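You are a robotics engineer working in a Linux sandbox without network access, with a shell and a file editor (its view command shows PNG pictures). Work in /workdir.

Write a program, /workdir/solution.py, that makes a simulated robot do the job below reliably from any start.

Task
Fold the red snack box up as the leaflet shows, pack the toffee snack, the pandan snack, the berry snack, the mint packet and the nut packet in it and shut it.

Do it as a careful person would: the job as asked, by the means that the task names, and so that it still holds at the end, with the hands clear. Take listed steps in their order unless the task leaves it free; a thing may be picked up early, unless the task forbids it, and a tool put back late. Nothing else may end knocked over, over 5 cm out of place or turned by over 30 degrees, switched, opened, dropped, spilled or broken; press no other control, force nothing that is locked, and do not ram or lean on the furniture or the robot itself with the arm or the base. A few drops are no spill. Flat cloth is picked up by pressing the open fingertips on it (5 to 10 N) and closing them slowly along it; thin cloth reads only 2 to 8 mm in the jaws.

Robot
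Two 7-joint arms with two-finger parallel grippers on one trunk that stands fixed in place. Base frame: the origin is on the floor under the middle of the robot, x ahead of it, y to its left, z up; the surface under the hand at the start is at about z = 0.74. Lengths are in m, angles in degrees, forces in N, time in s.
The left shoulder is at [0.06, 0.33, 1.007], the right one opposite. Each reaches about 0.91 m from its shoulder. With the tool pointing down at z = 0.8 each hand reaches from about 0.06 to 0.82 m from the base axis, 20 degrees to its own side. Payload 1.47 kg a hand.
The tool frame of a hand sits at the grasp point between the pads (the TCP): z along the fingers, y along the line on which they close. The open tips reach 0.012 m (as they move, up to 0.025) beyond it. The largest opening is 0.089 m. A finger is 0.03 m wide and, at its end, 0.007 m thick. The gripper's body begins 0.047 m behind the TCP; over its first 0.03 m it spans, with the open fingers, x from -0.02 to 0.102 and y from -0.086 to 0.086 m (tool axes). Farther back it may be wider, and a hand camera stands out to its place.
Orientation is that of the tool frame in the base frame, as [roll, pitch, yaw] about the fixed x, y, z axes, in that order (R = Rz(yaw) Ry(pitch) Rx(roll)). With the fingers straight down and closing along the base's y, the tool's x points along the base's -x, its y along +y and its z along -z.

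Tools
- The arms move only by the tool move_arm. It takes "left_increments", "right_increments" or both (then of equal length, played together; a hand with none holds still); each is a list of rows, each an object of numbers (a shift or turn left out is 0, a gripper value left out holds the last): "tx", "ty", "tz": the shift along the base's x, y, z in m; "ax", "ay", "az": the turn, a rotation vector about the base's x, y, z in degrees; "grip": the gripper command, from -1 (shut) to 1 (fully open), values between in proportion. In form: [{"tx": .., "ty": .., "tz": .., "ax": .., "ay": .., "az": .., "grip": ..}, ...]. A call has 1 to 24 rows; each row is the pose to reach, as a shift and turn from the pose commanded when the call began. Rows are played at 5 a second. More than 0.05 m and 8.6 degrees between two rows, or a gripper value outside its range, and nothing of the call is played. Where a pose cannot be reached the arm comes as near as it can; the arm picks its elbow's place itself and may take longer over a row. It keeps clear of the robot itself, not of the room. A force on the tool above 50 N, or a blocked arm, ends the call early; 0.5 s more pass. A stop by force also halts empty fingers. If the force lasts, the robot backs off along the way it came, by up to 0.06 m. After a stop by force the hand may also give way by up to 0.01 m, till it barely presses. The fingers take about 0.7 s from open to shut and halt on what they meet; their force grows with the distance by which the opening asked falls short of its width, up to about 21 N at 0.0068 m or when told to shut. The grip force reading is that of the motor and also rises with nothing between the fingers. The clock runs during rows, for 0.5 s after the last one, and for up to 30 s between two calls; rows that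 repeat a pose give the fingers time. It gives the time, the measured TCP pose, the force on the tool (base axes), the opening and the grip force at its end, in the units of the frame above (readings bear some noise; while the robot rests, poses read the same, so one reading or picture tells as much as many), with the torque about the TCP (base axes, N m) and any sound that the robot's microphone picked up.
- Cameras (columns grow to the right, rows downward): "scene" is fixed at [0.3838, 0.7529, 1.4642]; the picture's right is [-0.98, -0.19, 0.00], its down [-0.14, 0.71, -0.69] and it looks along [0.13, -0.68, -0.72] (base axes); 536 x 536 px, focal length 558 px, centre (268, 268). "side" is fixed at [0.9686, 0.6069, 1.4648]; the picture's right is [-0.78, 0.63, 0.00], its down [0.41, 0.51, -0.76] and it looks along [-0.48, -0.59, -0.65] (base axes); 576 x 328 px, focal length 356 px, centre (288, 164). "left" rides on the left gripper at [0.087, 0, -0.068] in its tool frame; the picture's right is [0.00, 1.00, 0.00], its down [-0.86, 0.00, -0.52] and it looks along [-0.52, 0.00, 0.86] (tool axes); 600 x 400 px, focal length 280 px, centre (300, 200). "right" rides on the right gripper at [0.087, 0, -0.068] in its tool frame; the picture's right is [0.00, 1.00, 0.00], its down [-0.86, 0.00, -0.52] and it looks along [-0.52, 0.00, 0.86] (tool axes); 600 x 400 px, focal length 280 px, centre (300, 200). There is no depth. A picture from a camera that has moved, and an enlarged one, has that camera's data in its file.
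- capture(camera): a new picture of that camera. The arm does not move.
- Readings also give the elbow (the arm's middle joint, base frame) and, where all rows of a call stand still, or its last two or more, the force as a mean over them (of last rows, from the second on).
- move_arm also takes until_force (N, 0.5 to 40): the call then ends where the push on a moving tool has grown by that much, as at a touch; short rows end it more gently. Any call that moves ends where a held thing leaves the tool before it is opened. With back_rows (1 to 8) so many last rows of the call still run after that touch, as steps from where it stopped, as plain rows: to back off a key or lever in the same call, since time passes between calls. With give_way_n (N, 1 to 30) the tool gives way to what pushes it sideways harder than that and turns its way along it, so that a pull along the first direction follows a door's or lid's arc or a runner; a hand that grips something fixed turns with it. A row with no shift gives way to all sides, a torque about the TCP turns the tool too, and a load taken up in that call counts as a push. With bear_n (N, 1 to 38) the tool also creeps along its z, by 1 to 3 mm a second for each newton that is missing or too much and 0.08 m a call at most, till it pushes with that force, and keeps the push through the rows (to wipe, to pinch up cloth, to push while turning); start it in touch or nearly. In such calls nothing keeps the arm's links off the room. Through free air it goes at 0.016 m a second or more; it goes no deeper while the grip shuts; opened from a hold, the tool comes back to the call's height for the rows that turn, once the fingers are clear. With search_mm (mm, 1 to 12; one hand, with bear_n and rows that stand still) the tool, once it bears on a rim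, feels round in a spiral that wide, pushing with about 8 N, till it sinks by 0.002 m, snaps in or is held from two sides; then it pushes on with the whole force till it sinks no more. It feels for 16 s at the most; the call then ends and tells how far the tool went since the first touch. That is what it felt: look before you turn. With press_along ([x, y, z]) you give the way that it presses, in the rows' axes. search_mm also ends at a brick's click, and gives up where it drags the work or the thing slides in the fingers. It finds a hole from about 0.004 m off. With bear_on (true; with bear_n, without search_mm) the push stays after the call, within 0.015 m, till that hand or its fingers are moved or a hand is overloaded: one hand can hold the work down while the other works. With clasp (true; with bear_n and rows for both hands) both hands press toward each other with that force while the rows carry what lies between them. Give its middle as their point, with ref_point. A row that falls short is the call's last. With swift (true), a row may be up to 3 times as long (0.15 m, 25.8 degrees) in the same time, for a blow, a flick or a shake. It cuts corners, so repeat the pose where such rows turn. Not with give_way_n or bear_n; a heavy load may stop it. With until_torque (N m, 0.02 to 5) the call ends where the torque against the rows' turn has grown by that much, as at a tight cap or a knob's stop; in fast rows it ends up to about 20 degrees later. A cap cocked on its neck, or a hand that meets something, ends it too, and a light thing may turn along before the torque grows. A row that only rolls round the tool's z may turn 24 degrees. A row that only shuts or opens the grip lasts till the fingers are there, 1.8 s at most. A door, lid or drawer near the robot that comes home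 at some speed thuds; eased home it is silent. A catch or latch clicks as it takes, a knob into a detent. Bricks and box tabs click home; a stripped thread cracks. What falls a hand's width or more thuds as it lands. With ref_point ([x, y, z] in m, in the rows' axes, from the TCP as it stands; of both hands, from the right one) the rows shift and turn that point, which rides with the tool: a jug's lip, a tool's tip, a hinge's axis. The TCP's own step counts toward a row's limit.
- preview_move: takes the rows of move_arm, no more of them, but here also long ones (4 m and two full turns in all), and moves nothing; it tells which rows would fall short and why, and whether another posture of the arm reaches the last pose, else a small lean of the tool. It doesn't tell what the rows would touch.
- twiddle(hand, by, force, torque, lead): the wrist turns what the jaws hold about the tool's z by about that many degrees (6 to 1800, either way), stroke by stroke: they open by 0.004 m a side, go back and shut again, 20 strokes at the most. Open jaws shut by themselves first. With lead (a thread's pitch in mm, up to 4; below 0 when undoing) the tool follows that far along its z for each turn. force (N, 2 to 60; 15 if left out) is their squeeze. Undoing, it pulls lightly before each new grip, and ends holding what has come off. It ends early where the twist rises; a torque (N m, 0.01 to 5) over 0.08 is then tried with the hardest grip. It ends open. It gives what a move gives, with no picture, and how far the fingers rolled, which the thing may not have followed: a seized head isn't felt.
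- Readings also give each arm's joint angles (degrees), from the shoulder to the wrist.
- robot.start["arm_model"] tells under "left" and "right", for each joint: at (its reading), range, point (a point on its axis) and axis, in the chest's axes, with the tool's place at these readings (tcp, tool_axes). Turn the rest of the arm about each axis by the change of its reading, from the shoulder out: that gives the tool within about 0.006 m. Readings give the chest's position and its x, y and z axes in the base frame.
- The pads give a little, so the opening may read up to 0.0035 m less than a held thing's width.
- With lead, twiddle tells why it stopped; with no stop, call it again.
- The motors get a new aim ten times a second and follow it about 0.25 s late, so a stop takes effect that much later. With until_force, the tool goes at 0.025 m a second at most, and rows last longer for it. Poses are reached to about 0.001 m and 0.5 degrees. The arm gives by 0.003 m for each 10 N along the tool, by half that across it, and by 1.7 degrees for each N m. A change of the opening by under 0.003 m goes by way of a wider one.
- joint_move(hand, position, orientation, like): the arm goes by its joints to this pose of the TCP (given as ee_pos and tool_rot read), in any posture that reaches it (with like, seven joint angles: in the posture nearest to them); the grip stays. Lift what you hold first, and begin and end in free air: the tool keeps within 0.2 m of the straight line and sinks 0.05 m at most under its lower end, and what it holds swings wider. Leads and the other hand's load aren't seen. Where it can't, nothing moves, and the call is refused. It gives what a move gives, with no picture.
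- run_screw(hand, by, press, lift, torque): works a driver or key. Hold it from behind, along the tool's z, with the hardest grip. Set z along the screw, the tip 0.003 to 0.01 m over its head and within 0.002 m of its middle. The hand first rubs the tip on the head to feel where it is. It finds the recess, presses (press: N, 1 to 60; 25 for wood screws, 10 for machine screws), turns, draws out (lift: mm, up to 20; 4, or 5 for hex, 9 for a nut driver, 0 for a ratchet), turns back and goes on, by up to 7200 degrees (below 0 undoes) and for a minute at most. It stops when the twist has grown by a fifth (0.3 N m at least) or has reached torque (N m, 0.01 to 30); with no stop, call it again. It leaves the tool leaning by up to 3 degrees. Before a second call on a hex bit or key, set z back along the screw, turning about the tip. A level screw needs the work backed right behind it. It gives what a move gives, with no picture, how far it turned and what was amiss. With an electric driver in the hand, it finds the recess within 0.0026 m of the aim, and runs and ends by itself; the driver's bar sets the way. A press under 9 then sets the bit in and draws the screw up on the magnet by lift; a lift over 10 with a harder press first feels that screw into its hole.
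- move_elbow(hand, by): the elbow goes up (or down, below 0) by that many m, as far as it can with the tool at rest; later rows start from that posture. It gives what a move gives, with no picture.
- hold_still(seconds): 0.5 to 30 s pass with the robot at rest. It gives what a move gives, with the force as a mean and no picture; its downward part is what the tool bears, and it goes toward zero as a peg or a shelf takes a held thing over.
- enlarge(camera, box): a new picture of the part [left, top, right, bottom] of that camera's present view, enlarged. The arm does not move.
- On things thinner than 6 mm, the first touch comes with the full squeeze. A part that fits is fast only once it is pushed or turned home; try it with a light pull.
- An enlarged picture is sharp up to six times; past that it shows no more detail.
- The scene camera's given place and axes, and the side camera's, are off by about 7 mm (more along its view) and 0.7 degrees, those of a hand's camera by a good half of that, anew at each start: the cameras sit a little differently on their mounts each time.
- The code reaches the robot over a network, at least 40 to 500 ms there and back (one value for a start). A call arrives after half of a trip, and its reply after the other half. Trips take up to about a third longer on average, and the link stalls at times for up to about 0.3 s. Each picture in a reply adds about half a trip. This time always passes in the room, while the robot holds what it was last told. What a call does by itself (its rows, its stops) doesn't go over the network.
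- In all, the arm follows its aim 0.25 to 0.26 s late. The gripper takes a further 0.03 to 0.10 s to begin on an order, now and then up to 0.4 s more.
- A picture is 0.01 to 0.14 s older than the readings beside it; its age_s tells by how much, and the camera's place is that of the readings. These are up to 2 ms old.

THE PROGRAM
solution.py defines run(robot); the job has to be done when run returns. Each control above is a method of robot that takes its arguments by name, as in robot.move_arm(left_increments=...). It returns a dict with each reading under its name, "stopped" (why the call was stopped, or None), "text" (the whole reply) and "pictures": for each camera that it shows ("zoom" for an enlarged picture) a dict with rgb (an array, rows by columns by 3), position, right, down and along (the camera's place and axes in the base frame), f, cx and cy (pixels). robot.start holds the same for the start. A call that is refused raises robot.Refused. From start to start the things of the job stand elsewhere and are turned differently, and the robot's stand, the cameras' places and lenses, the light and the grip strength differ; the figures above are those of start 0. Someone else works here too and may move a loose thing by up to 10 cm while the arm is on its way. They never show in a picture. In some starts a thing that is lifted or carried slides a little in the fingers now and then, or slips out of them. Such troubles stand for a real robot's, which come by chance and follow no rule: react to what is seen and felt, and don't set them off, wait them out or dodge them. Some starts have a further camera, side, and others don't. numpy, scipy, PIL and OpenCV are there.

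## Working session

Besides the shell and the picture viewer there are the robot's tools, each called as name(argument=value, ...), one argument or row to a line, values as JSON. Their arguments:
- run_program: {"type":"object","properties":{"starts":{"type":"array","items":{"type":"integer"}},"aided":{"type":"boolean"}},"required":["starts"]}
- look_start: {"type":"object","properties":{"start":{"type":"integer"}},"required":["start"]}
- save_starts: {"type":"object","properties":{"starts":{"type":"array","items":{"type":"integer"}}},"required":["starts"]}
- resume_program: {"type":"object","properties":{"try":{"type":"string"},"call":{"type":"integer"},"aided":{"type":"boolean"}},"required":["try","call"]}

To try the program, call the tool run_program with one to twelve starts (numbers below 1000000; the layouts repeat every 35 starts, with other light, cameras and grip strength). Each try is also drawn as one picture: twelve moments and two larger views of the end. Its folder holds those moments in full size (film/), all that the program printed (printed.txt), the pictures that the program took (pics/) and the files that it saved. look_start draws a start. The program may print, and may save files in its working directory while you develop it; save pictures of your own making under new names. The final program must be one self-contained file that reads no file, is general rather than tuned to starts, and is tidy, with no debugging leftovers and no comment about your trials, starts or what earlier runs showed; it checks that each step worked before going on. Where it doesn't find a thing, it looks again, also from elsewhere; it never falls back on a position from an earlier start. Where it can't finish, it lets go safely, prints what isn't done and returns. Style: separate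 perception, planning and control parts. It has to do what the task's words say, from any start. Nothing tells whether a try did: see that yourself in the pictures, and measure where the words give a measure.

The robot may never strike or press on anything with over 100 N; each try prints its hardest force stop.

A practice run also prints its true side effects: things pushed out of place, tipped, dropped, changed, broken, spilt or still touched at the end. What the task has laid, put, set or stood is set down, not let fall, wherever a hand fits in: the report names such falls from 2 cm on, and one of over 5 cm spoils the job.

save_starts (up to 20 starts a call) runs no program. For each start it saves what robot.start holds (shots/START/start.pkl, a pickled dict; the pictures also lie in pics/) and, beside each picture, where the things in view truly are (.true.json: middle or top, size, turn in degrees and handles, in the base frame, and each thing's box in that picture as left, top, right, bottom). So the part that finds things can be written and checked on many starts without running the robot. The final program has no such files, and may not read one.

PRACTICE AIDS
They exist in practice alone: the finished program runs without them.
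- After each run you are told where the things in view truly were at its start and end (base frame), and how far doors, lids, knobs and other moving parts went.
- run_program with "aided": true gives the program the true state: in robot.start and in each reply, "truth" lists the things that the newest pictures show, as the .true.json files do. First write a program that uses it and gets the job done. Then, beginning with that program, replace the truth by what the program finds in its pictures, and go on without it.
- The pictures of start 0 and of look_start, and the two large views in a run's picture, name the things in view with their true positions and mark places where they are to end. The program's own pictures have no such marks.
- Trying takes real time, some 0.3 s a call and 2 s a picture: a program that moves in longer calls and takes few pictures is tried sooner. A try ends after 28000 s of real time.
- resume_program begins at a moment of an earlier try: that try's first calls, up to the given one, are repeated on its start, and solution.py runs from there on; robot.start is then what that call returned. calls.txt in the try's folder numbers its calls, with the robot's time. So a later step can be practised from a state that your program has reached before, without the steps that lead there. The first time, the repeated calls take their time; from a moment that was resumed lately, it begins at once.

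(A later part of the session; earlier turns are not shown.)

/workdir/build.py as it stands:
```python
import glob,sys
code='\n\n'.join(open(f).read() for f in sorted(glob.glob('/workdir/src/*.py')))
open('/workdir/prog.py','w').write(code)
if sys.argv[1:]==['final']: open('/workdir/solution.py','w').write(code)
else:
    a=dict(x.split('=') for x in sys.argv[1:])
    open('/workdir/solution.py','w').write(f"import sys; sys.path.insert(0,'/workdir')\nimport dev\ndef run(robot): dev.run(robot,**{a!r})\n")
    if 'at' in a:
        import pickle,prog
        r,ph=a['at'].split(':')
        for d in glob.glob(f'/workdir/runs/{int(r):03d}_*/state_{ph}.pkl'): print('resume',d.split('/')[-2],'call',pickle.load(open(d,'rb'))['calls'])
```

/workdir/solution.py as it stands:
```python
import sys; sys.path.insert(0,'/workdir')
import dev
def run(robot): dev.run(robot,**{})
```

View /workdir/pics/a.jpg

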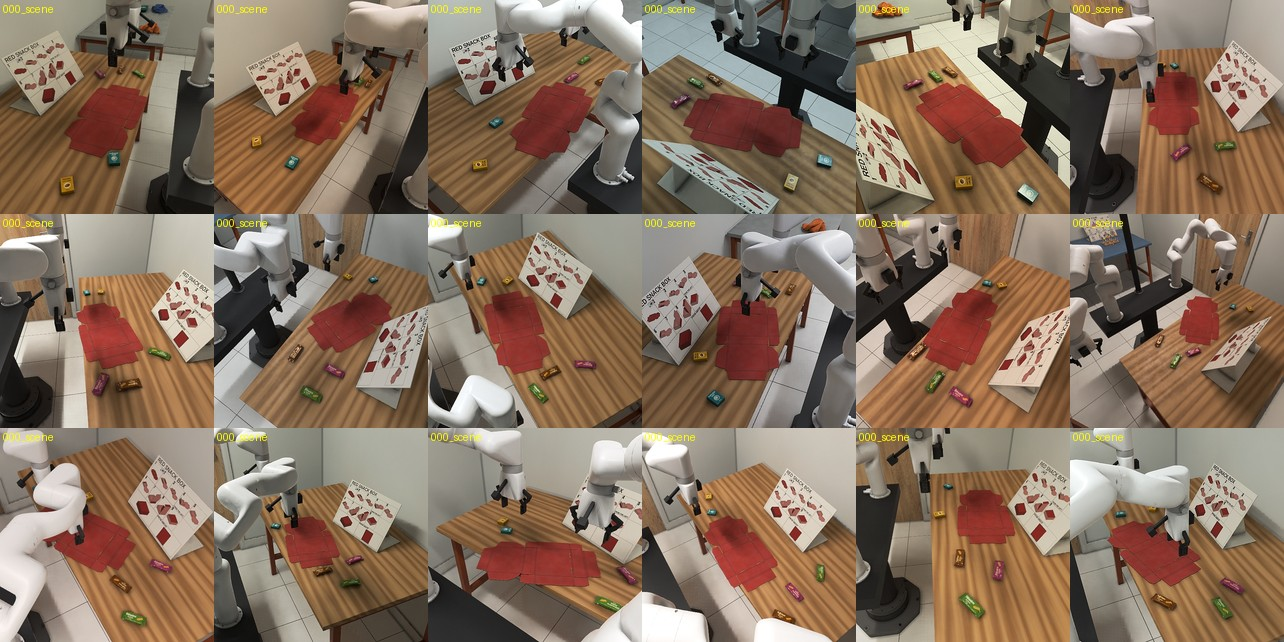

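```bash
cd /workdir && ls && wc -l src/* dev.py build.py && cat src/a_common.py
```

```text
__pycache__
build.py
data.py
dev.py
ed.py
exps.py
lay.py
lib.py
ortho.py
pics
prog.py
runs
sheet.py
shots
sm.py
solution.py
src
start0
t.py
tr.py
trq.sh
trr.sh
  232 src/a_common.py
  308 src/c_planning.py
  194 src/d_control.py
  352 src/e_job.py
   90 dev.py
   11 build.py
 1187 total
"""Fold the red snack box as the leaflet shows, pack the five snacks and shut it.

Parts: geometry (the box, the hands), perception (pictures to poses), planning
(poses to paths), control (paths to robot calls) and the job that ties them together.
Lengths are in metres, angles in degrees and forces in newtons.
"""
import math
import re
from dataclasses import dataclass, field, replace

import cv2
import numpy as np
from scipy import ndimage, optimize
from scipy.spatial.transform import Rotation

# ----------------------------------------------------------------------------
# Geometry
# ----------------------------------------------------------------------------

MM = 0.001
UP = np.array([0.0, 0.0, 1.0])
HANDS = ("left", "right")
SIDE = {"left": 1, "right": -1}
SHOULDER = {"left": np.array([0.06, 0.33, 1.007]), "right": np.array([0.06, -0.33, 1.007])}
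TABLE = 0.74
WRIST_BEHIND_TCP = 0.247
FULL_OPENING = 0.089
FINGER_HALF_WIDTH = 0.015
CARD = 0.003


class Setback(Exception):
    """A step did not turn out as it should."""


def other(hand):
    return "right" if hand == "left" else "left"


def vec(*values):
    return np.array(values, float)


def unit(v):
    v = np.asarray(v, float)
    return v / np.linalg.norm(v)


def sin(angle):
    return math.sin(math.radians(angle))


def cos(angle):
    return math.cos(math.radians(angle))


def wrap(angle, period=360.0):
    return (angle + period / 2) % period - period / 2


def azimuth(v):
    return math.degrees(math.atan2(v[1], v[0]))


def level(angle):
    """The level unit vector with this azimuth."""
    return vec(cos(angle), sin(angle), 0)


def rotation(rotvec):
    return Rotation.from_rotvec(np.asarray(rotvec, float), degrees=True).as_matrix()


def tip_length(opening):
    """How far the fingertips reach beyond the TCP; they swing on parallel links."""
    return math.sqrt(0.055 ** 2 - (opening / 2 - 0.009) ** 2) - 0.030


TIP = vec(0, 0, tip_length(0))
FRONT_CORNER = TIP + vec(FINGER_HALF_WIDTH, 0, 0)  # on the camera's side
BACK_CORNER = TIP - vec(FINGER_HALF_WIDTH, 0, 0)


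@dataclass(frozen=True)
class Pose:
    """A hand's pose: its TCP, the azimuth of its camera's side, and how its back leans.

    The lean is a level vector whose length is the angle from the vertical.
    """
    position: np.ndarray
    heading: float
    lean: np.ndarray = field(default_factory=lambda: np.zeros(3))

    @classmethod
    def at(cls, point, heading, lean=(0, 0, 0), part=TIP):
        """The pose that brings a part of the hand (tool axes) to a point."""
        pose = cls(np.zeros(3), heading, np.asarray(lean, float))
        return replace(pose, position=point - pose.axes @ part)

    @classmethod
    def from_reading(cls, position, roll_pitch_yaw):
        axes = Rotation.from_euler("xyz", roll_pitch_yaw, degrees=True).as_matrix()
        back = -axes[:, 2]
        lean = level(azimuth(back)) * math.degrees(math.acos(min(1.0, back[2])))
        upright = rotation(np.cross(lean, UP)) @ axes
        return cls(np.array(position, float), azimuth(upright[:, 0]), lean)

    @property
    def axes(self):
        return rotation(np.cross(UP, self.lean)) @ rotation(UP * self.heading) @ np.diag([1.0, -1.0, -1.0])

    @property
    def wrist(self):
        return self.point(vec(0, 0, -WRIST_BEHIND_TCP))

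    def point(self, part=TIP):
        return self.position + self.axes @ part

    def shifted(self, shift):
        return replace(self, position=self.position + shift)

    def raised_to(self, height):
        """The same pose, with the fingertips at least at this height."""
        return self.shifted(UP * max(0.0, height - self.point()[2]))

    def towards(self, other, share):
        return Pose(self.position + (other.position - self.position) * share,
                    self.heading + (other.heading - self.heading) * share,
                    self.lean + (other.lean - self.lean) * share)


def mirrored(outline):
    return [(-x, y) for x, y in outline]


def symmetric(half):
    return half + mirrored(half[::-1])


@dataclass(frozen=True)
class Panel:
    """A panel of the flat blank, in mm: its outline, a point on its crease and the way out from it."""
    parent: str
    crease: tuple
    out: tuple
    outline: list

    @property
    def length(self):
        return max(np.dot(np.subtract(p, self.crease), self.out) for p in self.outline) * MM


def blank_panels():
    """The blank's panels, each after its parent. x runs away from the robot, y towards the lid."""
    side = [(91.5, -78.3), (144.5, -78.3), (144.5, 78.3), (91.5, 78.3)]
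    ear = [(94.5, 78.3), (143, 78.3), (143, 119), (132.5, 138.5), (94.5, 138.5)]
    wing = [(87, 142.5), (103, 149), (113, 160), (131.5, 191), (131.5, 265), (87, 281)]
    panels = {
        "base": Panel(None, (0, 0), (0, 1), symmetric([(91.5, -81.5), (91.5, 81.5)])),
        "front wall": Panel("base", (0, -81.5), (0, -1), symmetric([(91.5, -134.5), (91.5, -81.5)])),
        "wall top": Panel("front wall", (0, -134.5), (0, -1), symmetric([(91.5, -141.4), (91.5, -134.5)])),
        "inner wall": Panel("wall top", (0, -141.4), (0, -1), symmetric([(87.5, -193), (87.5, -141.4)])),
        "back wall": Panel("base", (0, 81.5), (0, 1), symmetric([(91.5, 81.5), (91.5, 134.6)])),
        "lid": Panel("back wall", (0, 134.6), (0, 1), symmetric([(87, 134.6), (87, 287.5)])),
        "flap": Panel("lid", (0, 287.5), (0, 1), symmetric([(82, 287.5), (71, 333)])),
    }
    for name, s in (("near", -1), ("far", 1)):
        panels[f"{name} side"] = Panel("base", (91.5 * s, 0), (s, 0), [(x * s, y) for x, y in side])
        panels[f"{name} wing"] = Panel("lid", (87 * s, 225), (s, 0), [(x * s, y) for x, y in wing])
        for end, e in (("front", -1), ("back", 1)):
            panels[f"{name} {end} ear"] = Panel(f"{name} side", (118 * s, 78.3 * e), (0, e),
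                                                [(x * s, y * e) for x, y in ear])
    return panels


PANELS = blank_panels()


@dataclass(frozen=True)
class Box:
    """The box: the middle of its base on the table, its turn, and how far each crease is folded.

    Its x axis points away from the robot and its y axis to the lid, which lies on the
    robot's left (lid_side 1) or right (lid_side -1).
    """
    centre: np.ndarray
    yaw: float
    lid_side: int
    folds: dict = field(default_factory=dict)

    def way(self, x, y, z=0.0):
        return level(self.yaw) * x + level(self.yaw + 90) * (y * self.lid_side) + UP * z

    def place(self, x, y, z=0.0):
        """The point with these box coordinates, given in mm."""
        return self.centre + self.way(x, y, z) * MM

    def coordinates(self, point):
        """The box coordinates of a point, in mm."""
        return np.array([(point - self.centre) @ self.way(*axis) for axis in np.eye(3)]) / MM

    def heading(self, x, y):
        return azimuth(self.way(x, y))

    def folded(self, folds):
        return replace(self, folds={**self.folds, **folds})

    @property
    def lid_hand(self):
        return "left" if self.lid_side > 0 else "right"

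    @property
    def front_hand(self):
        return "right" if self.lid_side > 0 else "left"


@dataclass(frozen=True)
class Snack:
    """A snack: its size (along its axis, between the jaws, up), the middle of its underside and its axis' azimuth."""
    name: str
    size: tuple
    centre: np.ndarray = None
    yaw: float = 0.0


SNACKS = (
    Snack("toffee snack", (0.100, 0.038, 0.018)),
    Snack("pandan snack", (0.100, 0.038, 0.018)),
    Snack("berry snack", (0.100, 0.038, 0.018)),
    Snack("mint packet", (0.040, 0.055, 0.018)),
    Snack("nut packet", (0.040, 0.055, 0.020)),
)
```

```bash
cd /workdir && cat src/c_planning.py
```

```text
# ----------------------------------------------------------------------------
# Planning
# ----------------------------------------------------------------------------

CLEAR_HEIGHT = 0.085
LONGEST_REACH = 0.70


def reach(hand, pose):
    return np.linalg.norm(pose.wrist - SHOULDER[hand])


def working_place(box, edge, snacks):
    """Where both hands reach all creases: square to the table's edge, the near panels overhanging it.

    Of such places, the one is taken that has the fewest snacks in its way, and then the nearest.
    """
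    x = np.clip(0.47, edge + 0.055, edge + 0.095)
    offsets = np.linspace(np.interp(x, [0.475, 0.52, 0.565], [0.0, 0.05, 0.13]), 0.135, 10)
    places = [replace(box, centre=vec(x, -y * box.lid_side, TABLE), yaw=0.0) for y in offsets]
    return min(places, key=lambda place: (sum(in_the_way(snack, box, place, 0.012) for snack in snacks),
                                          np.linalg.norm(place.centre - box.centre)))


def eased(hand, pose):
    """The pose, leant about the fingertips if its wrist would be too far from the shoulder."""
    offset = (pose.wrist - SHOULDER[hand]) * vec(1, 1, 0)
    excess = np.linalg.norm(offset) - LONGEST_REACH
    if excess <= 0:
        return pose
    lean = pose.lean - unit(offset) * math.degrees(excess / (WRIST_BEHIND_TCP + TIP[2]))
    return Pose.at(pose.point(), pose.heading, lean)


def routes_apart(starts, goals, height):
    """Routes for both hands: up, out to their own sides, round to the new attitude, in and down."""
    middle = np.mean([goal.position[1] for goal in goals.values()])
    routes = {}
    for hand, side in SIDE.items():
        start, goal = starts[hand].raised_to(height), goals[hand].raised_to(height)
        out = lambda pose: pose.shifted(vec(0, side * max(0.0, 0.16 - side * (pose.position[1] - middle)), 0))
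        routes[hand] = [start, out(start), out(goal), goal, goals[hand]]
    return routes


def holding_pose(box, hand, x, y, lean, opening):
    """Spread fingertips on the card at box coordinates; the hand faces and leans to its own side."""
    way = box.way(0, 1 if hand == box.lid_hand else -1)
    corner = vec(FINGER_HALF_WIDTH if lean else 0, 0, tip_length(opening))
    return Pose.at(box.place(x, y, 3), azimuth(way), way * lean, corner)


def blank_in_place(box, goal, edge):
    """Whether the blank is near its goal, with its base on the table and its near side and wing beyond the edge."""
    miss = np.abs(box.centre - goal.centre)
    return (miss[0] < 0.015 and miss[1] < 0.015 and abs(box.yaw) < 3.0
            and all(0.047 < box.place(0, y)[0] - edge < 0.106 for y in (0, 225)))


def dragging_strokes(box, goal):
    """For each hand, a stroke that draws its end of the blank towards the goal.

    The card follows by about three quarters, so the stroke starts off the middle and goes too far.
    A hand that has little way to go presses lightly, to let the card turn under it.
    """
    spots = {box.lid_hand: 200, box.front_hand: -105}
    shifts = {hand: goal.place(0, y) - box.place(0, y) for hand, y in spots.items()}
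    longest = max(np.linalg.norm(shift) for shift in shifts.values())
    scale = min(1.3 + 0.005 / longest, 1 + 0.035 / longest, 0.16 / longest)
    strokes = {}
    for hand, y in spots.items():
        heading = box.heading(0, y)
        start = box.place(0, y, 3) - shifts[hand] * scale * 0.12
        depth = UP * np.interp(np.linalg.norm(shifts[hand]), [0, longest], [0.002, 0.008])
        points = start + UP * 0.003, start - depth, start - depth + shifts[hand] * scale
        strokes[hand] = [Pose.at(point, heading) for point in points]
    return strokes


@dataclass(frozen=True)
class Crease:
    """A level crease, and the shut fingers that work its panel in the upright plane across it."""
    origin: np.ndarray
    out: np.ndarray
    length: float

    @classmethod
    def of(cls, box, name, along=0.0, length=None):
        """The crease of a panel, so many mm along it; a longer length takes the panels beyond it along."""
        panel = PANELS[name]
        origin = box.place(*np.add(panel.crease, np.abs(panel.out[::-1]) * along))
        return cls(origin, box.way(*panel.out), length or panel.length)

    def finger(self, out, up, lean=0.0):
        """The fingers with their narrow side to the crease and that side's corner at a place in the plane."""
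        return Pose.at(self.origin + self.out * out + UP * up, azimuth(self.out), self.out * lean, BACK_CORNER)

    def coordinates(self, pose):
        offset = pose.point(BACK_CORNER) - self.origin
        return offset @ self.out, offset[2]

    @staticmethod
    def underside(angle, radius):
        return radius * cos(angle) + CARD / 2 * sin(angle), radius * sin(angle) + CARD / 2 * (1 - cos(angle))

    def on_face(self, angle, radius, lean=0.0):
        """The fingertip's corner on the outer face of the panel, folded by an angle."""
        return self.finger(*self.underside(angle, radius), lean)


def steps(first, last, step):
    """Evenly spaced values after the first, up to the last."""
    return np.linspace(first, last, max(1, math.ceil(abs(last - first) / step)) + 1)[1:]


def scooping_path(crease, radius, lean):
    """From below the edge of a panel that overhangs the table, till the fingertip bears on its face."""
    path = []
    for angle in [0, *steps(0, 90 - lean, 5)]:
        depth = np.interp(angle, [0, 90 - lean], [0.026, crease.length - radius])
        push = np.interp(angle, [10, 35], [0.004, 0])
        out, up = crease.underside(angle, crease.length)
        path.append(crease.finger(out - push - depth * sin(lean), up - depth * cos(lean), lean))
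    return path


def prising_path(crease, start, end_angle):
    """Up the arc of a panel's edge, slowly at first, from where the finger has met that edge."""
    path, travelled = [start] * 5, 0.0
    while travelled < crease.length * math.radians(end_angle):
        travelled += min(0.002 + 0.08 * travelled, 0.008)
        angle = math.degrees(travelled / crease.length)
        path.append(start.shifted(crease.length * (UP * sin(angle) - crease.out * (1 - cos(angle)))))
    return path


def rearing_path(crease, radius):
    """A fresh hold on the edge of a panel that now stands off the table, and on up to its face."""
    path = [crease.finger(crease.length + 0.004, 0.012), crease.finger(crease.length + 0.004, 0.002)]
    for angle in [10, *steps(10, 55, 4)]:
        out, up = crease.underside(angle, crease.length)
        path.append(crease.finger(out - np.interp(angle, [40, 55], [0.0055, 0.003]), max(0.002, up - 0.009)))
    return path + [crease.on_face(80, radius)]


def ear_path(box, s, e, angles):
    """Poses of a finger on a circle about an ear's crease; 0 is in line with the side.

    The finger trails and rises, or it would tip the side inwards and dig the ear into the floor.
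    """
    return [Pose.at(box.place(s * (93 - 45 * sin(a)), e * (78.3 + 45 * cos(a)), np.interp(a, [-10, 90], [8, 18])),
                    box.heading(0, e), box.way(s * cos(a), e * sin(a)) * np.interp(a, [60, 110], [8, 0]))
            for a in angles]


def rolling_path(box):
    """Catch the raised front's free edge under the fingers' end and lead it round and down into the tray.

    Led so, the front wall stays short of the upright and leaves the ears where they are.
    """
    heading, out = box.heading(0, -1), box.way(0, -1)
    middle = [(-95, 100, 10), (-53, 100, 10), (-53, 100, -3), (-54, 95, -5), (-43, 83, -5), (-33, 70, 0)]
    corner = [(-41, 55, 8), (-41, 42, 8), (-48, 29, 5), (-61, 20, 0), (-72, 17, 0), (-74, 28, 0)]
    return ([Pose.at(box.place(0, y, z), heading, out * lean) for y, z, lean in middle]
            + [Pose.at(box.place(0, y, z), heading, out * lean, FRONT_CORNER)
               for y, z, lean in corner])


def locking_pose(box, y, z, lean):
    """Shut fingers inside the front: one's back bears on the inner wall, its joint (at y, z) on the wall top."""
    return Pose.at(box.place(0, y, z), box.heading(1, 0), box.way(0, 1) * lean, TIP - vec(0, 0, 0.043))


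def hoisting_path(crease, angles, depth, push):
    """Along the arc of a long panel's edge, with the fingertip some depth below it and pushed against it."""
    return [crease.finger(crease.length * cos(angle) - np.interp(angle, [45, 65], [push, 0]),
                          crease.length * sin(angle) - depth, -1) for angle in angles]


def arc_angles(crease, first, last):
    """Angles for rows along an edge's arc, in small steps while the edge is near the table."""
    angles = [first]
    while angles[-1] < last:
        height = crease.length * math.radians(angles[-1])
        angles.append(min(last, angles[-1] + math.degrees(min(0.0013 + 0.35 * height, 0.011) / crease.length)))
    return angles


def tipping_path(crease, angles, push):
    """A fingertip on the front wall, turning the tray about the back wall's crease."""
    path = []
    for angle in angles:
        radius = crease.length - push + np.interp(angle, [0, 40], [0, 0.003])
        path.append(crease.finger(radius * cos(angle) - 0.025 * sin(angle), radius * sin(angle) + 0.025 * cos(angle),
                                  np.interp(angle, [0, 40], [8, 0])))
    return path


def rearing_lid_path(box, rest):
    """A finger under the lid's far edge, which rears the back wall from its rest to the upright."""
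    crease = Crease.of(box, "back wall", length=0.206)
    path = []
    for angle in [rest - 12, *steps(rest - 12, 84, 4)]:
        lean = np.interp(angle, [50, 85], [25, 0])
        depth = np.interp(angle, [rest, 84], [0.03, 0.024])
        path.append(crease.finger(crease.length * cos(angle) - depth * sin(lean),
                                  max(0.02, crease.length * sin(angle) - depth * cos(lean)), lean))
    return path


def shutting_path(box, first, last):
    """A finger on the lid's outer face, tipping it forward over the upright back wall."""
    hinge = Crease(box.place(0, 81.5, 52), box.way(0, 1), 0.153)
    return [hinge.on_face(angle, np.interp(angle, [90, 150], [0.125, 0.1]), np.interp(angle, [110, 150, 180], [0, 28, 0]))
            for angle in steps(first, last, 5)]


# -- snacks --

BLANK_OUTLINE = [(-145, -139), (-88, -193), (88, -193), (145, -139), (145, 265), (71, 333), (-71, 333), (-145, 265)]
WORK_AREA = [(-150, -150), (-60, -240), (60, -240), (160, -160), (190, -30), (190, 260), (60, 380), (-60, 380), (-150, 280)]
PACKING = ((35, 10, None), (-33, 10, None), (35, 10, 0), (-33, -12.5, 1), (-33, 32.5, 1))
GRASP_REACH = LONGEST_REACH + 0.03


def footprint(snack, size=None):
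    length, width = size or snack.size[:2]
    along, across = level(snack.yaw) * length / 2, level(snack.yaw + 90) * width / 2
    return np.array([snack.centre + a * along + b * across for a, b in ((1, 1), (1, -1), (-1, -1), (-1, 1))])


def finger_room(snack):
    return footprint(snack, (0.04, snack.size[1] + 0.05))


def hull(points):
    return cv2.convexHull(np.float32(points)[:, :2].copy())[:, 0]


def gap(first, second):
    """The width of the widest straight lane between two convex outlines; below 0 if they overlap."""
    first, second = first[:, :2], second[:, :2]
    sides = np.vstack([np.roll(first, 1, 0) - first, np.roll(second, 1, 0) - second])
    normals = sides[:, ::-1] * (1, -1) / np.linalg.norm(sides, axis=1, keepdims=True)
    a, b = first @ normals.T, second @ normals.T
    return np.maximum(a.min(0) - b.max(0), b.min(0) - a.max(0)).max()


def busy_areas(box, goal):
    """Where the blank slides along, and where the fingers will work round it."""
    swept = [each.place(*point) for each in (box, goal) for point in BLANK_OUTLINE]
    return [hull(swept), hull([goal.place(*point) for point in WORK_AREA])]


def in_the_way(snack, box, goal, margin):
    swept, worked = busy_areas(box, goal)
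    return gap(footprint(snack), swept) < margin - 0.012 or gap(footprint(snack), worked) < margin


def distance_from_shoulder(hand, point):
    return np.linalg.norm((point - SHOULDER[hand])[:2])


def nearer_hand(snack):
    return "left" if snack.centre[1] > 0 else "right"


def spare_places(hand, snack, areas, others, edge):
    """Places aside for a snack, the nearest first, with room round it for the fingers."""
    places = [replace(snack, centre=vec(x, y * SIDE[hand], TABLE), yaw=yaw)
              for x in np.arange(edge + 0.04, 0.8, 0.02) for y in np.arange(0.1, 0.7, 0.02) for yaw in (0, 90)]
    for place in sorted(places, key=lambda place: np.linalg.norm(place.centre - snack.centre)):
        outline = footprint(place)
        if (0.28 < distance_from_shoulder(hand, place.centre) < LONGEST_REACH
                and outline[:, 0].min() > edge + 0.015
                and all(gap(outline, area) > 0.015 for area in areas)
                and all(min(gap(outline, footprint(each)) - 0.015, gap(outline, finger_room(each)),
                            gap(finger_room(place), footprint(each))) > 0.005 for each in others)):
            yield place


def packed_place(box, index):
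    """Where a snack belongs: two bars lie across the floor, and the other snacks on them."""
    x, y, below = PACKING[index]
    height = CARD + (0 if below is None else SNACKS[below].size[2])
    return replace(SNACKS[index], centre=box.place(x, y) + UP * height, yaw=box.yaw + 90)


def grasping_pose(hand, snack):
    """The fingertips on both sides of a snack, just above what it lies on."""
    outward = azimuth(snack.centre - SHOULDER[hand])
    pose = eased(hand, Pose.at(snack.centre, outward + wrap(snack.yaw - outward, 180)))
    tip = vec(0, 0, tip_length(snack.size[1]))
    tilt = 0.03 * sin(np.linalg.norm(pose.lean))
    return Pose.at(snack.centre + UP * (0.004 + tilt), pose.heading, pose.lean, tip)


def drawing_stroke(hand, snack):
    """A stroke of a fingertip on top of a snack that draws it within easy reach."""
    outward = azimuth(snack.centre - SHOULDER[hand])
    way = distance_from_shoulder(hand, snack.centre) - LONGEST_REACH + 0.02
    start = snack.centre + UP * snack.size[2]
    lean = eased(hand, Pose.at(start + level(outward) * 0.03, outward)).lean
    return [Pose.at(point, outward, lean, BACK_CORNER) for point in (start, start - level(outward) * way)]


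def parking_pose(hand):
    return Pose.at(vec(0.38, 0.42 * SIDE[hand], TABLE + 0.2), 45 * SIDE[hand])
```

```bash
cd /workdir && cat src/d_control.py && cat dev.py build.py
```

```text
# ----------------------------------------------------------------------------
# Control
# ----------------------------------------------------------------------------

ROWS_PER_CALL = 24
FREE_STEP = 0.045
SINKING_STEP = 0.02
TURN_STEP = 8.0
STIFFNESS = 1600.0  # of an arm, in N/m


class Arms:
    """Plays paths of poses on the two arms and keeps their latest readings."""

    def __init__(self, robot):
        self.robot = robot
        self.reading = robot.start
        self.aim = {}
        self.pressing = {}
        self.carrying = False
        self.clicks = 0
        for hand in HANDS:
            self.sync(hand)

    def pose(self, hand):
        return Pose.from_reading(self.reading[f"{hand}_ee_pos"], self.reading[f"{hand}_tool_rot"])

    def force(self, hand):
        return np.array(self.reading[f"{hand}_wrist_force"])

    def opening(self, hand):
        return self.reading[f"{hand}_grip_width"]

    def sync(self, hand):
        """Take the measured pose as the aim, counting the heading as the wrist has wound it."""
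        pose = self.pose(hand)
        wound = azimuth(pose.wrist - SHOULDER[hand]) + SIDE[hand] * self.reading[f"{hand}_joint angles"][6]
        self.aim[hand] = replace(pose, heading=wound + wrap(pose.heading - wound))

    def play(self, paths, step=FREE_STEP, **options):
        """Play paths of equal length together; a point is a pose or a pair of pose and opening.

        Gives the reason for an early stop, or None.
        """
        rows = self._interpolate(paths, step)
        restarts = 0
        while any(rows.values()):
            batch = {hand: path[:ROWS_PER_CALL] for hand, path in rows.items()}
            increments = {f"{hand}_increments": [self._row(self.aim[hand], *point) for point in path]
                          for hand, path in batch.items()}
            self._take(self.robot.move_arm(**increments, **options))
            stopped = self.reading["stopped"]
            if not stopped:
                self.aim.update({hand: path[-1][0] for hand, path in batch.items()})
                rows = {hand: path[ROWS_PER_CALL:] for hand, path in rows.items()}
                continue
            for hand in HANDS:
                if hand in paths or hand in self.pressing:
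                    self.sync(hand)
            row = re.search(r"row (\d+)", stopped)
            restarts += 1
            if restarts > 3 or not row or not self._recover(stopped, paths):
                return stopped
            rows = self._interpolate({hand: path[int(row.group(1)) - 1:] for hand, path in rows.items()}, step)
        return None

    def _recover(self, stopped, moving):
        """Tell whether a move can go on after a stop, and put a pressing hand back that has given way."""
        # Fingers that come off the card are taken for a lost hold.
        if "held thing left" in stopped:
            return not self.carrying
        for hand, pose in self.pressing.items():
            if hand not in moving and f"({hand} hand)" in stopped and "other arm" not in stopped:
                self.pressing[hand] = pose.shifted(UP * 0.002)
                return not self.play({hand: [self.pressing[hand]]}, 0.004)
        return False

    def move(self, paths, step=FREE_STEP, **options):
        """Play paths that must not be stopped."""
        stopped = self.play(paths, step, **options)
        if stopped:
            raise Setback(f"a move was stopped: {stopped}")

    def glide(self, paths, step=FREE_STEP, within=0.004):
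        """Play paths that end in free air, and make sure that their ends are reached."""
        self.move(paths, step)
        for _ in range(3):
            goals = {hand: self.aim[hand] for hand in paths if self._off_aim(hand, within)}
            if not goals:
                return
            for hand in goals:
                self.sync(hand)
            self.move({hand: [goal] for hand, goal in goals.items()}, step)
        for hand in paths:
            if np.linalg.norm(self.pose(hand).position - self.aim[hand].position) > within + 0.004:
                self.sync(hand)
                raise Setback(f"the {hand} hand does not reach its place")

    def travel(self, goals, height, openings=None, within=0.004):
        """Go up to a height, across and down to the goals."""
        openings = openings or {}
        self.glide({hand: [self.aim[hand].raised_to(height), (goal.raised_to(height), openings.get(hand)), goal]
                    for hand, goal in goals.items()}, within=within)

    def regroup(self, goals, height, openings):
        """Take both hands to new goals; they turn only while they are well apart."""
        routes = routes_apart(self.aim, goals, height)
        self.glide({hand: [route[0], *((pose, openings.get(hand)) for pose in route[1:-1])]
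                    for hand, route in routes.items()}, within=0.01)
        self.raise_elbows(HANDS)
        self.glide({hand: route[-1:] for hand, route in routes.items()})

    def raise_elbows(self, hands):
        """Bring elbows that have wandered sideways back up, where the arms keep clear of each other."""
        for hand in hands:
            sideways = level(azimuth(self.aim[hand].wrist - SHOULDER[hand]) + 90)
            if abs((self.reading[f"{hand}_elbow"] - SHOULDER[hand]) @ sideways) > 0.07:
                aim = self.aim[hand]
                self._take(self.robot.move_elbow(hand=hand, by=0.3))
                self.sync(hand)
                self.glide({hand: [aim]})

    def nudge(self, hand, shift, step=FREE_STEP, **options):
        return self.play({hand: [self.aim[hand].shifted(shift)]}, step, **options)

    def stay(self, hand, rows, opening=None, **options):
        return self.play({hand: [(self.aim[hand], opening)] * rows}, **options)

    def wait(self, seconds):
        self._take(self.robot.hold_still(seconds=seconds))

    def press(self, hand, force):
        """Bear down on what lies just below the fingertips, by way of the arm's give."""
        # A pressing arm gives outwards, so the way leads a little towards the shoulder.
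        way = 0.3 * level(azimuth(SHOULDER[hand] - self.aim[hand].position)) - UP
        depth = 0.5 * force / STIFFNESS
        self.move({hand: [self.aim[hand].shifted(way * (depth + 0.003))]}, 0.004)
        borne = self.force(hand)[2]
        if borne < 0.2 * force:
            raise Setback(f"the {hand} hand finds nothing to press on")
        self.move({hand: [self.aim[hand].shifted(way * depth * min(2.0, force / borne - 1))]}, 0.004)
        self.pressing[hand] = self.aim[hand]

    def unpress(self, hand, rise=0.03):
        """Take the push off and lift the hand."""
        self.pressing.pop(hand, None)
        self.move({hand: [self.pose(hand), self.pose(hand).shifted(UP * rise)]}, 0.01)
        self.sync(hand)

    def _take(self, reading):
        self.reading = reading
        self.clicks += str(reading.get("heard")).count("click")

    def _off_aim(self, hand, within):
        pose, aim = self.pose(hand), self.aim[hand]
        return (np.linalg.norm(pose.position - aim.position) > within
                or np.linalg.norm(self._turn(pose, aim)) > 1.0)

    def _interpolate(self, paths, step):
        rows = {hand: [] for hand in paths}
        last = {hand: self.aim[hand] for hand in paths}
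        for points in zip(*paths.values()):
            legs, count = {}, 1
            for hand, point in zip(paths, points):
                pose, opening = point if isinstance(point, tuple) else (point, None)
                pose = self._unwound(hand, pose, last[hand])
                turn = abs(pose.heading - last[hand].heading) + np.linalg.norm(pose.lean - last[hand].lean)
                distance = np.linalg.norm(pose.position - last[hand].position)
                sinking = last[hand].position[2] - pose.position[2]
                count = max(count, math.ceil(max(distance / step, sinking / SINKING_STEP, turn / TURN_STEP) - 1e-6))
                legs[hand] = pose, opening
            for hand, (pose, opening) in legs.items():
                rows[hand] += [(last[hand].towards(pose, (i + 1) / count), opening) for i in range(count)]
                last[hand] = pose
        return rows

    @staticmethod
    def _unwound(hand, pose, before):
        """Count the heading so that the camera never swings past the shoulder, where the wrist's range ends."""
        if abs(wrap(pose.heading - before.heading)) < 1e-6:
            return replace(pose, heading=before.heading)
        outward = azimuth(pose.wrist - SHOULDER[hand])
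        return replace(pose, heading=outward + wrap(pose.heading - outward))

    @staticmethod
    def _turn(start, end):
        return Rotation.from_matrix(end.axes @ start.axes.T).as_rotvec(degrees=True)

    def _row(self, start, pose, opening):
        values = [*(pose.position - start.position), *self._turn(start, pose)]
        row = dict(zip(("tx", "ty", "tz", "ax", "ay", "az"), map(float, values)))
        if opening is not None:
            row["grip"] = float(np.clip(2 * opening / FULL_OPENING - 1, -1, 1))
        return row
import re,sys,pickle,glob,json,traceback,numpy as np,importlib
import prog; importlib.reload(prog)
from prog import *
EDGE={0.32:(0,1,5,6,14,17,21,25,28),0.37:(3,9,10,18,30,32,34),0.418:(2,7,13,15,20,22,23,24,26,27,29,31,33),0.465:(4,8,11,16,19),0.51:(12,)}
AB={'left side':'ls','right side':'rs','left front ear':'lfe','right front ear':'rfe','left back ear':'lbe','right back ear':'rbe','front wall':'F','wall top':'T','inner wall':'I','back wall':'B','lid':'L','left lid wing':'lw','right lid wing':'rw','lid flap':'fl'}
class Spy:
    def __init__(s,robot):
        s.r=robot; s.start=robot.start; s.Refused=robot.Refused; s.calls=0; s.watch=(); s.truth={}; s.job=None; s.shown={}; s.f=open('trace.txt','w'); s.tf=open('truth.jsonl','w'); s.take(robot.start); s.last=robot.start
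    def take(s,r):
        for t in r.get('truth') or []: s.truth[t['name'].replace('red snack box ','')]=t
    def log(s,*a): print(*a,file=s.f,flush=True)
    def __getattr__(s,name):
        def call(**kw):
            r=getattr(s.r,name)(**kw); s.calls+=1; s.take(r)
            who='.'.join([f.name for f in traceback.extract_stack() if f.filename.endswith('prog.py') and f.name not in('play','move','run','<lambda>')][-3:])
            line=f'{s.calls} {who}'
            if 'left_ee_pos' in r:
                s.last=r; line+=f" t{r['t']:.0f}"
                for h in HANDS:
                    f=np.array(r[h+'_wrist_force'])
                    if h+'_increments' in kw or np.linalg.norm(f)>2:
                        p=Pose.from_reading(r[h+'_ee_pos'],r[h+'_tool_rot']); w=r[h+'_grip_width']; q=p.point(vec(0,0,tip_length(w)))
                        b=s.job.box
                        if b is not None: q=b.coordinates(q); f=np.array([f@b.way(*a) for a in np.eye(3)])
                        else: q=q*1000
                        line+=f" {h[0].upper()}({q[0]:.0f},{q[1]:.0f},{q[2]:.1f})"+(f"w{w*1000:.0f}" if w>0.001 else '')+(f"f({f[0]:.1f},{f[1]:.1f},{f[2]:.1f})" if np.linalg.norm(f)>1.5 else '')
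                for h in HANDS:
                    q=r[h+'_joint angles']
                    if h+'_increments' in kw and (abs(q[2])>50 or abs(q[6])>165 or q[3]>172): line+=f' {h[0]}q{[round(x) for x in q]}'.replace(', ',',')
                if r['stopped']: line+=' STOP '+r['stopped'][:80]
                for k in r:
                    if 'sound' in k or 'heard' in k: line+=f' {k}={r[k]}'
                for k in('click','thud','crack'):
                    if k in r['text']: line+=' *'+k
            else:
                line+=f' {name} {kw.get("camera")}'; print(json.dumps([s.calls,r.get('truth')]),file=s.tf,flush=True)
            for t in r.get('truth') or []:
                n=t['name'].replace('red snack box ','')
                if 'now' in t and (abs(t['now']-s.shown.get(n,0))>1.5 or AB[n] in s.watch and 'left_ee_pos' in r): s.shown[n]=t['now']; line+=f" {AB[n]}={t['now']:.0f}"
                if 'snack box' not in t['name'] and 'centre' in t:
                    v=np.array(t['centre'])
                    if np.abs(v-s.shown.get(n,v)).max()>0.003 and ('left_ee_pos' not in r): line+=f" {n.split()[0]}{t['centre']}{t['yaw']:.0f}/{t['tilt']}"; s.shown[n]=v
                    s.shown.setdefault(n,v)
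                if n=='red snack box':
                    v=np.array(t['centre']+[t['yaw']/300,t['tilt']/300])
                    if np.abs(v-s.shown.get(n,0)).max()>0.0015: s.shown[n]=v; line+=f" box{t['centre']}{t['yaw']:.0f}/{t['tilt']}"
            for l in r['text'].split('\n'):
                if 'allow a turn' not in l and 'raise_elbows' not in who and not l.startswith('stopped') and not re.match(r'(t|left_[a-z_ ]*|right_[a-z_ ]*|chest[a-z ]*):',l) and l.strip() and 'left_ee_pos' in r: line+=' | '+l[:200]
            s.log(line); return r
        return call
class TruthEyes:
    def __init__(s,spy): s.spy=spy
    def find_box(s,box,hands):
        for h in hands: s.spy.capture(camera=h)
        s.spy.capture(camera='scene')
        T=s.spy.truth; t=T['red snack box']; side=1 if abs(t['yaw'])<90 else -1
        yaw=wrap(t['yaw'],180); c=vec(*t['centre'][:2],0.74)
        if t['tilt']>5:
            b=T['back wall']; yaw=wrap(azimuth(b['axis']),180); side=box.lid_side
            c=vec(*b['pivot'][:2],0.74)-level(yaw+90)*side*0.0815
        return Box(c,yaw,side,{'back wall':T['back wall']['now']} if 'back wall' in T else {})
    def is_free(s,place): return max(abs(p[1]) for p in footprint(place))<(0.56 if s.spy.job.edge>.5 else 0.47) and max(p[0] for p in footprint(place))<s.spy.job.edge+0.30
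    def find_snack(s,snack,hand=None):
        if hand: s.spy.capture(camera=hand)
        t=s.spy.truth[snack.name]
        return replace(snack,centre=vec(*t['centre'][:2],t['foot_top_z'][0]),yaw=t['yaw'])
def run(robot,at=None,to=None,first=None,exp=None):
    spy=Spy(robot); job=Job(spy,TruthEyes(spy)); spy.job=job; ph=list(Job.PHASES)
    import os,ortho
    layout=int(os.getcwd().split('start')[-1].split('_')[0])%35
    job.edge=[e for e in EDGE if layout in EDGE[e]][0]; spy.truth={**ortho.truth(layout),**spy.truth}
    job.snacks={k.name:job.eyes.find_snack(k) for k in SNACKS if k.name in spy.truth}
    job.v={33:(153,165),4:(130,165),0:(115,160),3:(140,160),12:(130,160)}.get(layout,(153,165)); spy.watch=()
    if at:
        r,p=at.split(':'); st=pickle.load(open(glob.glob(f'/workdir/runs/{int(r):03d}_start'+os.getcwd().split('start')[-1])[0]+f'/state_{p}.pkl','rb'))
        job.__dict__.update(st['job']); job.arms.aim=st['aim']; job.arms.reading=st['reading']; spy.calls=st['calls']; spy.truth={**st['truth'],**spy.truth}; spy.shown=st['shown']
        ph=ph[ph.index(first):] if first else ph[ph.index(p)+1:]
    if exp:
        import exps; ph=ph if to else []
        try: getattr(exps,exp)(job,spy)
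        except Setback as e: spy.log('SETBACK',e); ph=[]
    for p in ph:
        if p=='shut': spy.watch='L B fl'.split()
        try: getattr(job,p)()
        except Setback as e: print('SETBACK in',p,e); spy.log('SETBACK',e); break
        spy.log('==',p,' '.join(f"{AB[n]}={t['now']:.0f}" for n,t in spy.truth.items() if 'now' in t and abs(t['now'])>3))
        rd={k:v for k,v in job.arms.reading.items() if k!='pictures'}
        pickle.dump(dict(job={k:v for k,v in job.__dict__.items() if k not in('arms','eyes')},aim=job.arms.aim,reading=rd,calls=spy.calls,truth=spy.truth,shown=spy.shown),open(f'state_{p}.pkl','wb'))
        if p==to: break
    spy.capture(camera='scene')
import glob,sys
code='\n\n'.join(open(f).read() for f in sorted(glob.glob('/workdir/src/*.py')))
open('/workdir/prog.py','w').write(code)
if sys.argv[1:]==['final']: open('/workdir/solution.py','w').write(code)
else:
    a=dict(x.split('=') for x in sys.argv[1:])
    open('/workdir/solution.py','w').write(f"import sys; sys.path.insert(0,'/workdir')\nimport dev\ndef run(robot): dev.run(robot,**{a!r})\n")
    if 'at' in a:
        import pickle,prog
        r,ph=a['at'].split(':')
        for d in glob.glob(f'/workdir/runs/{int(r):03d}_*/state_{ph}.pkl'): print('resume',d.split('/')[-2],'call',pickle.load(open(d,'rb'))['calls'])
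```

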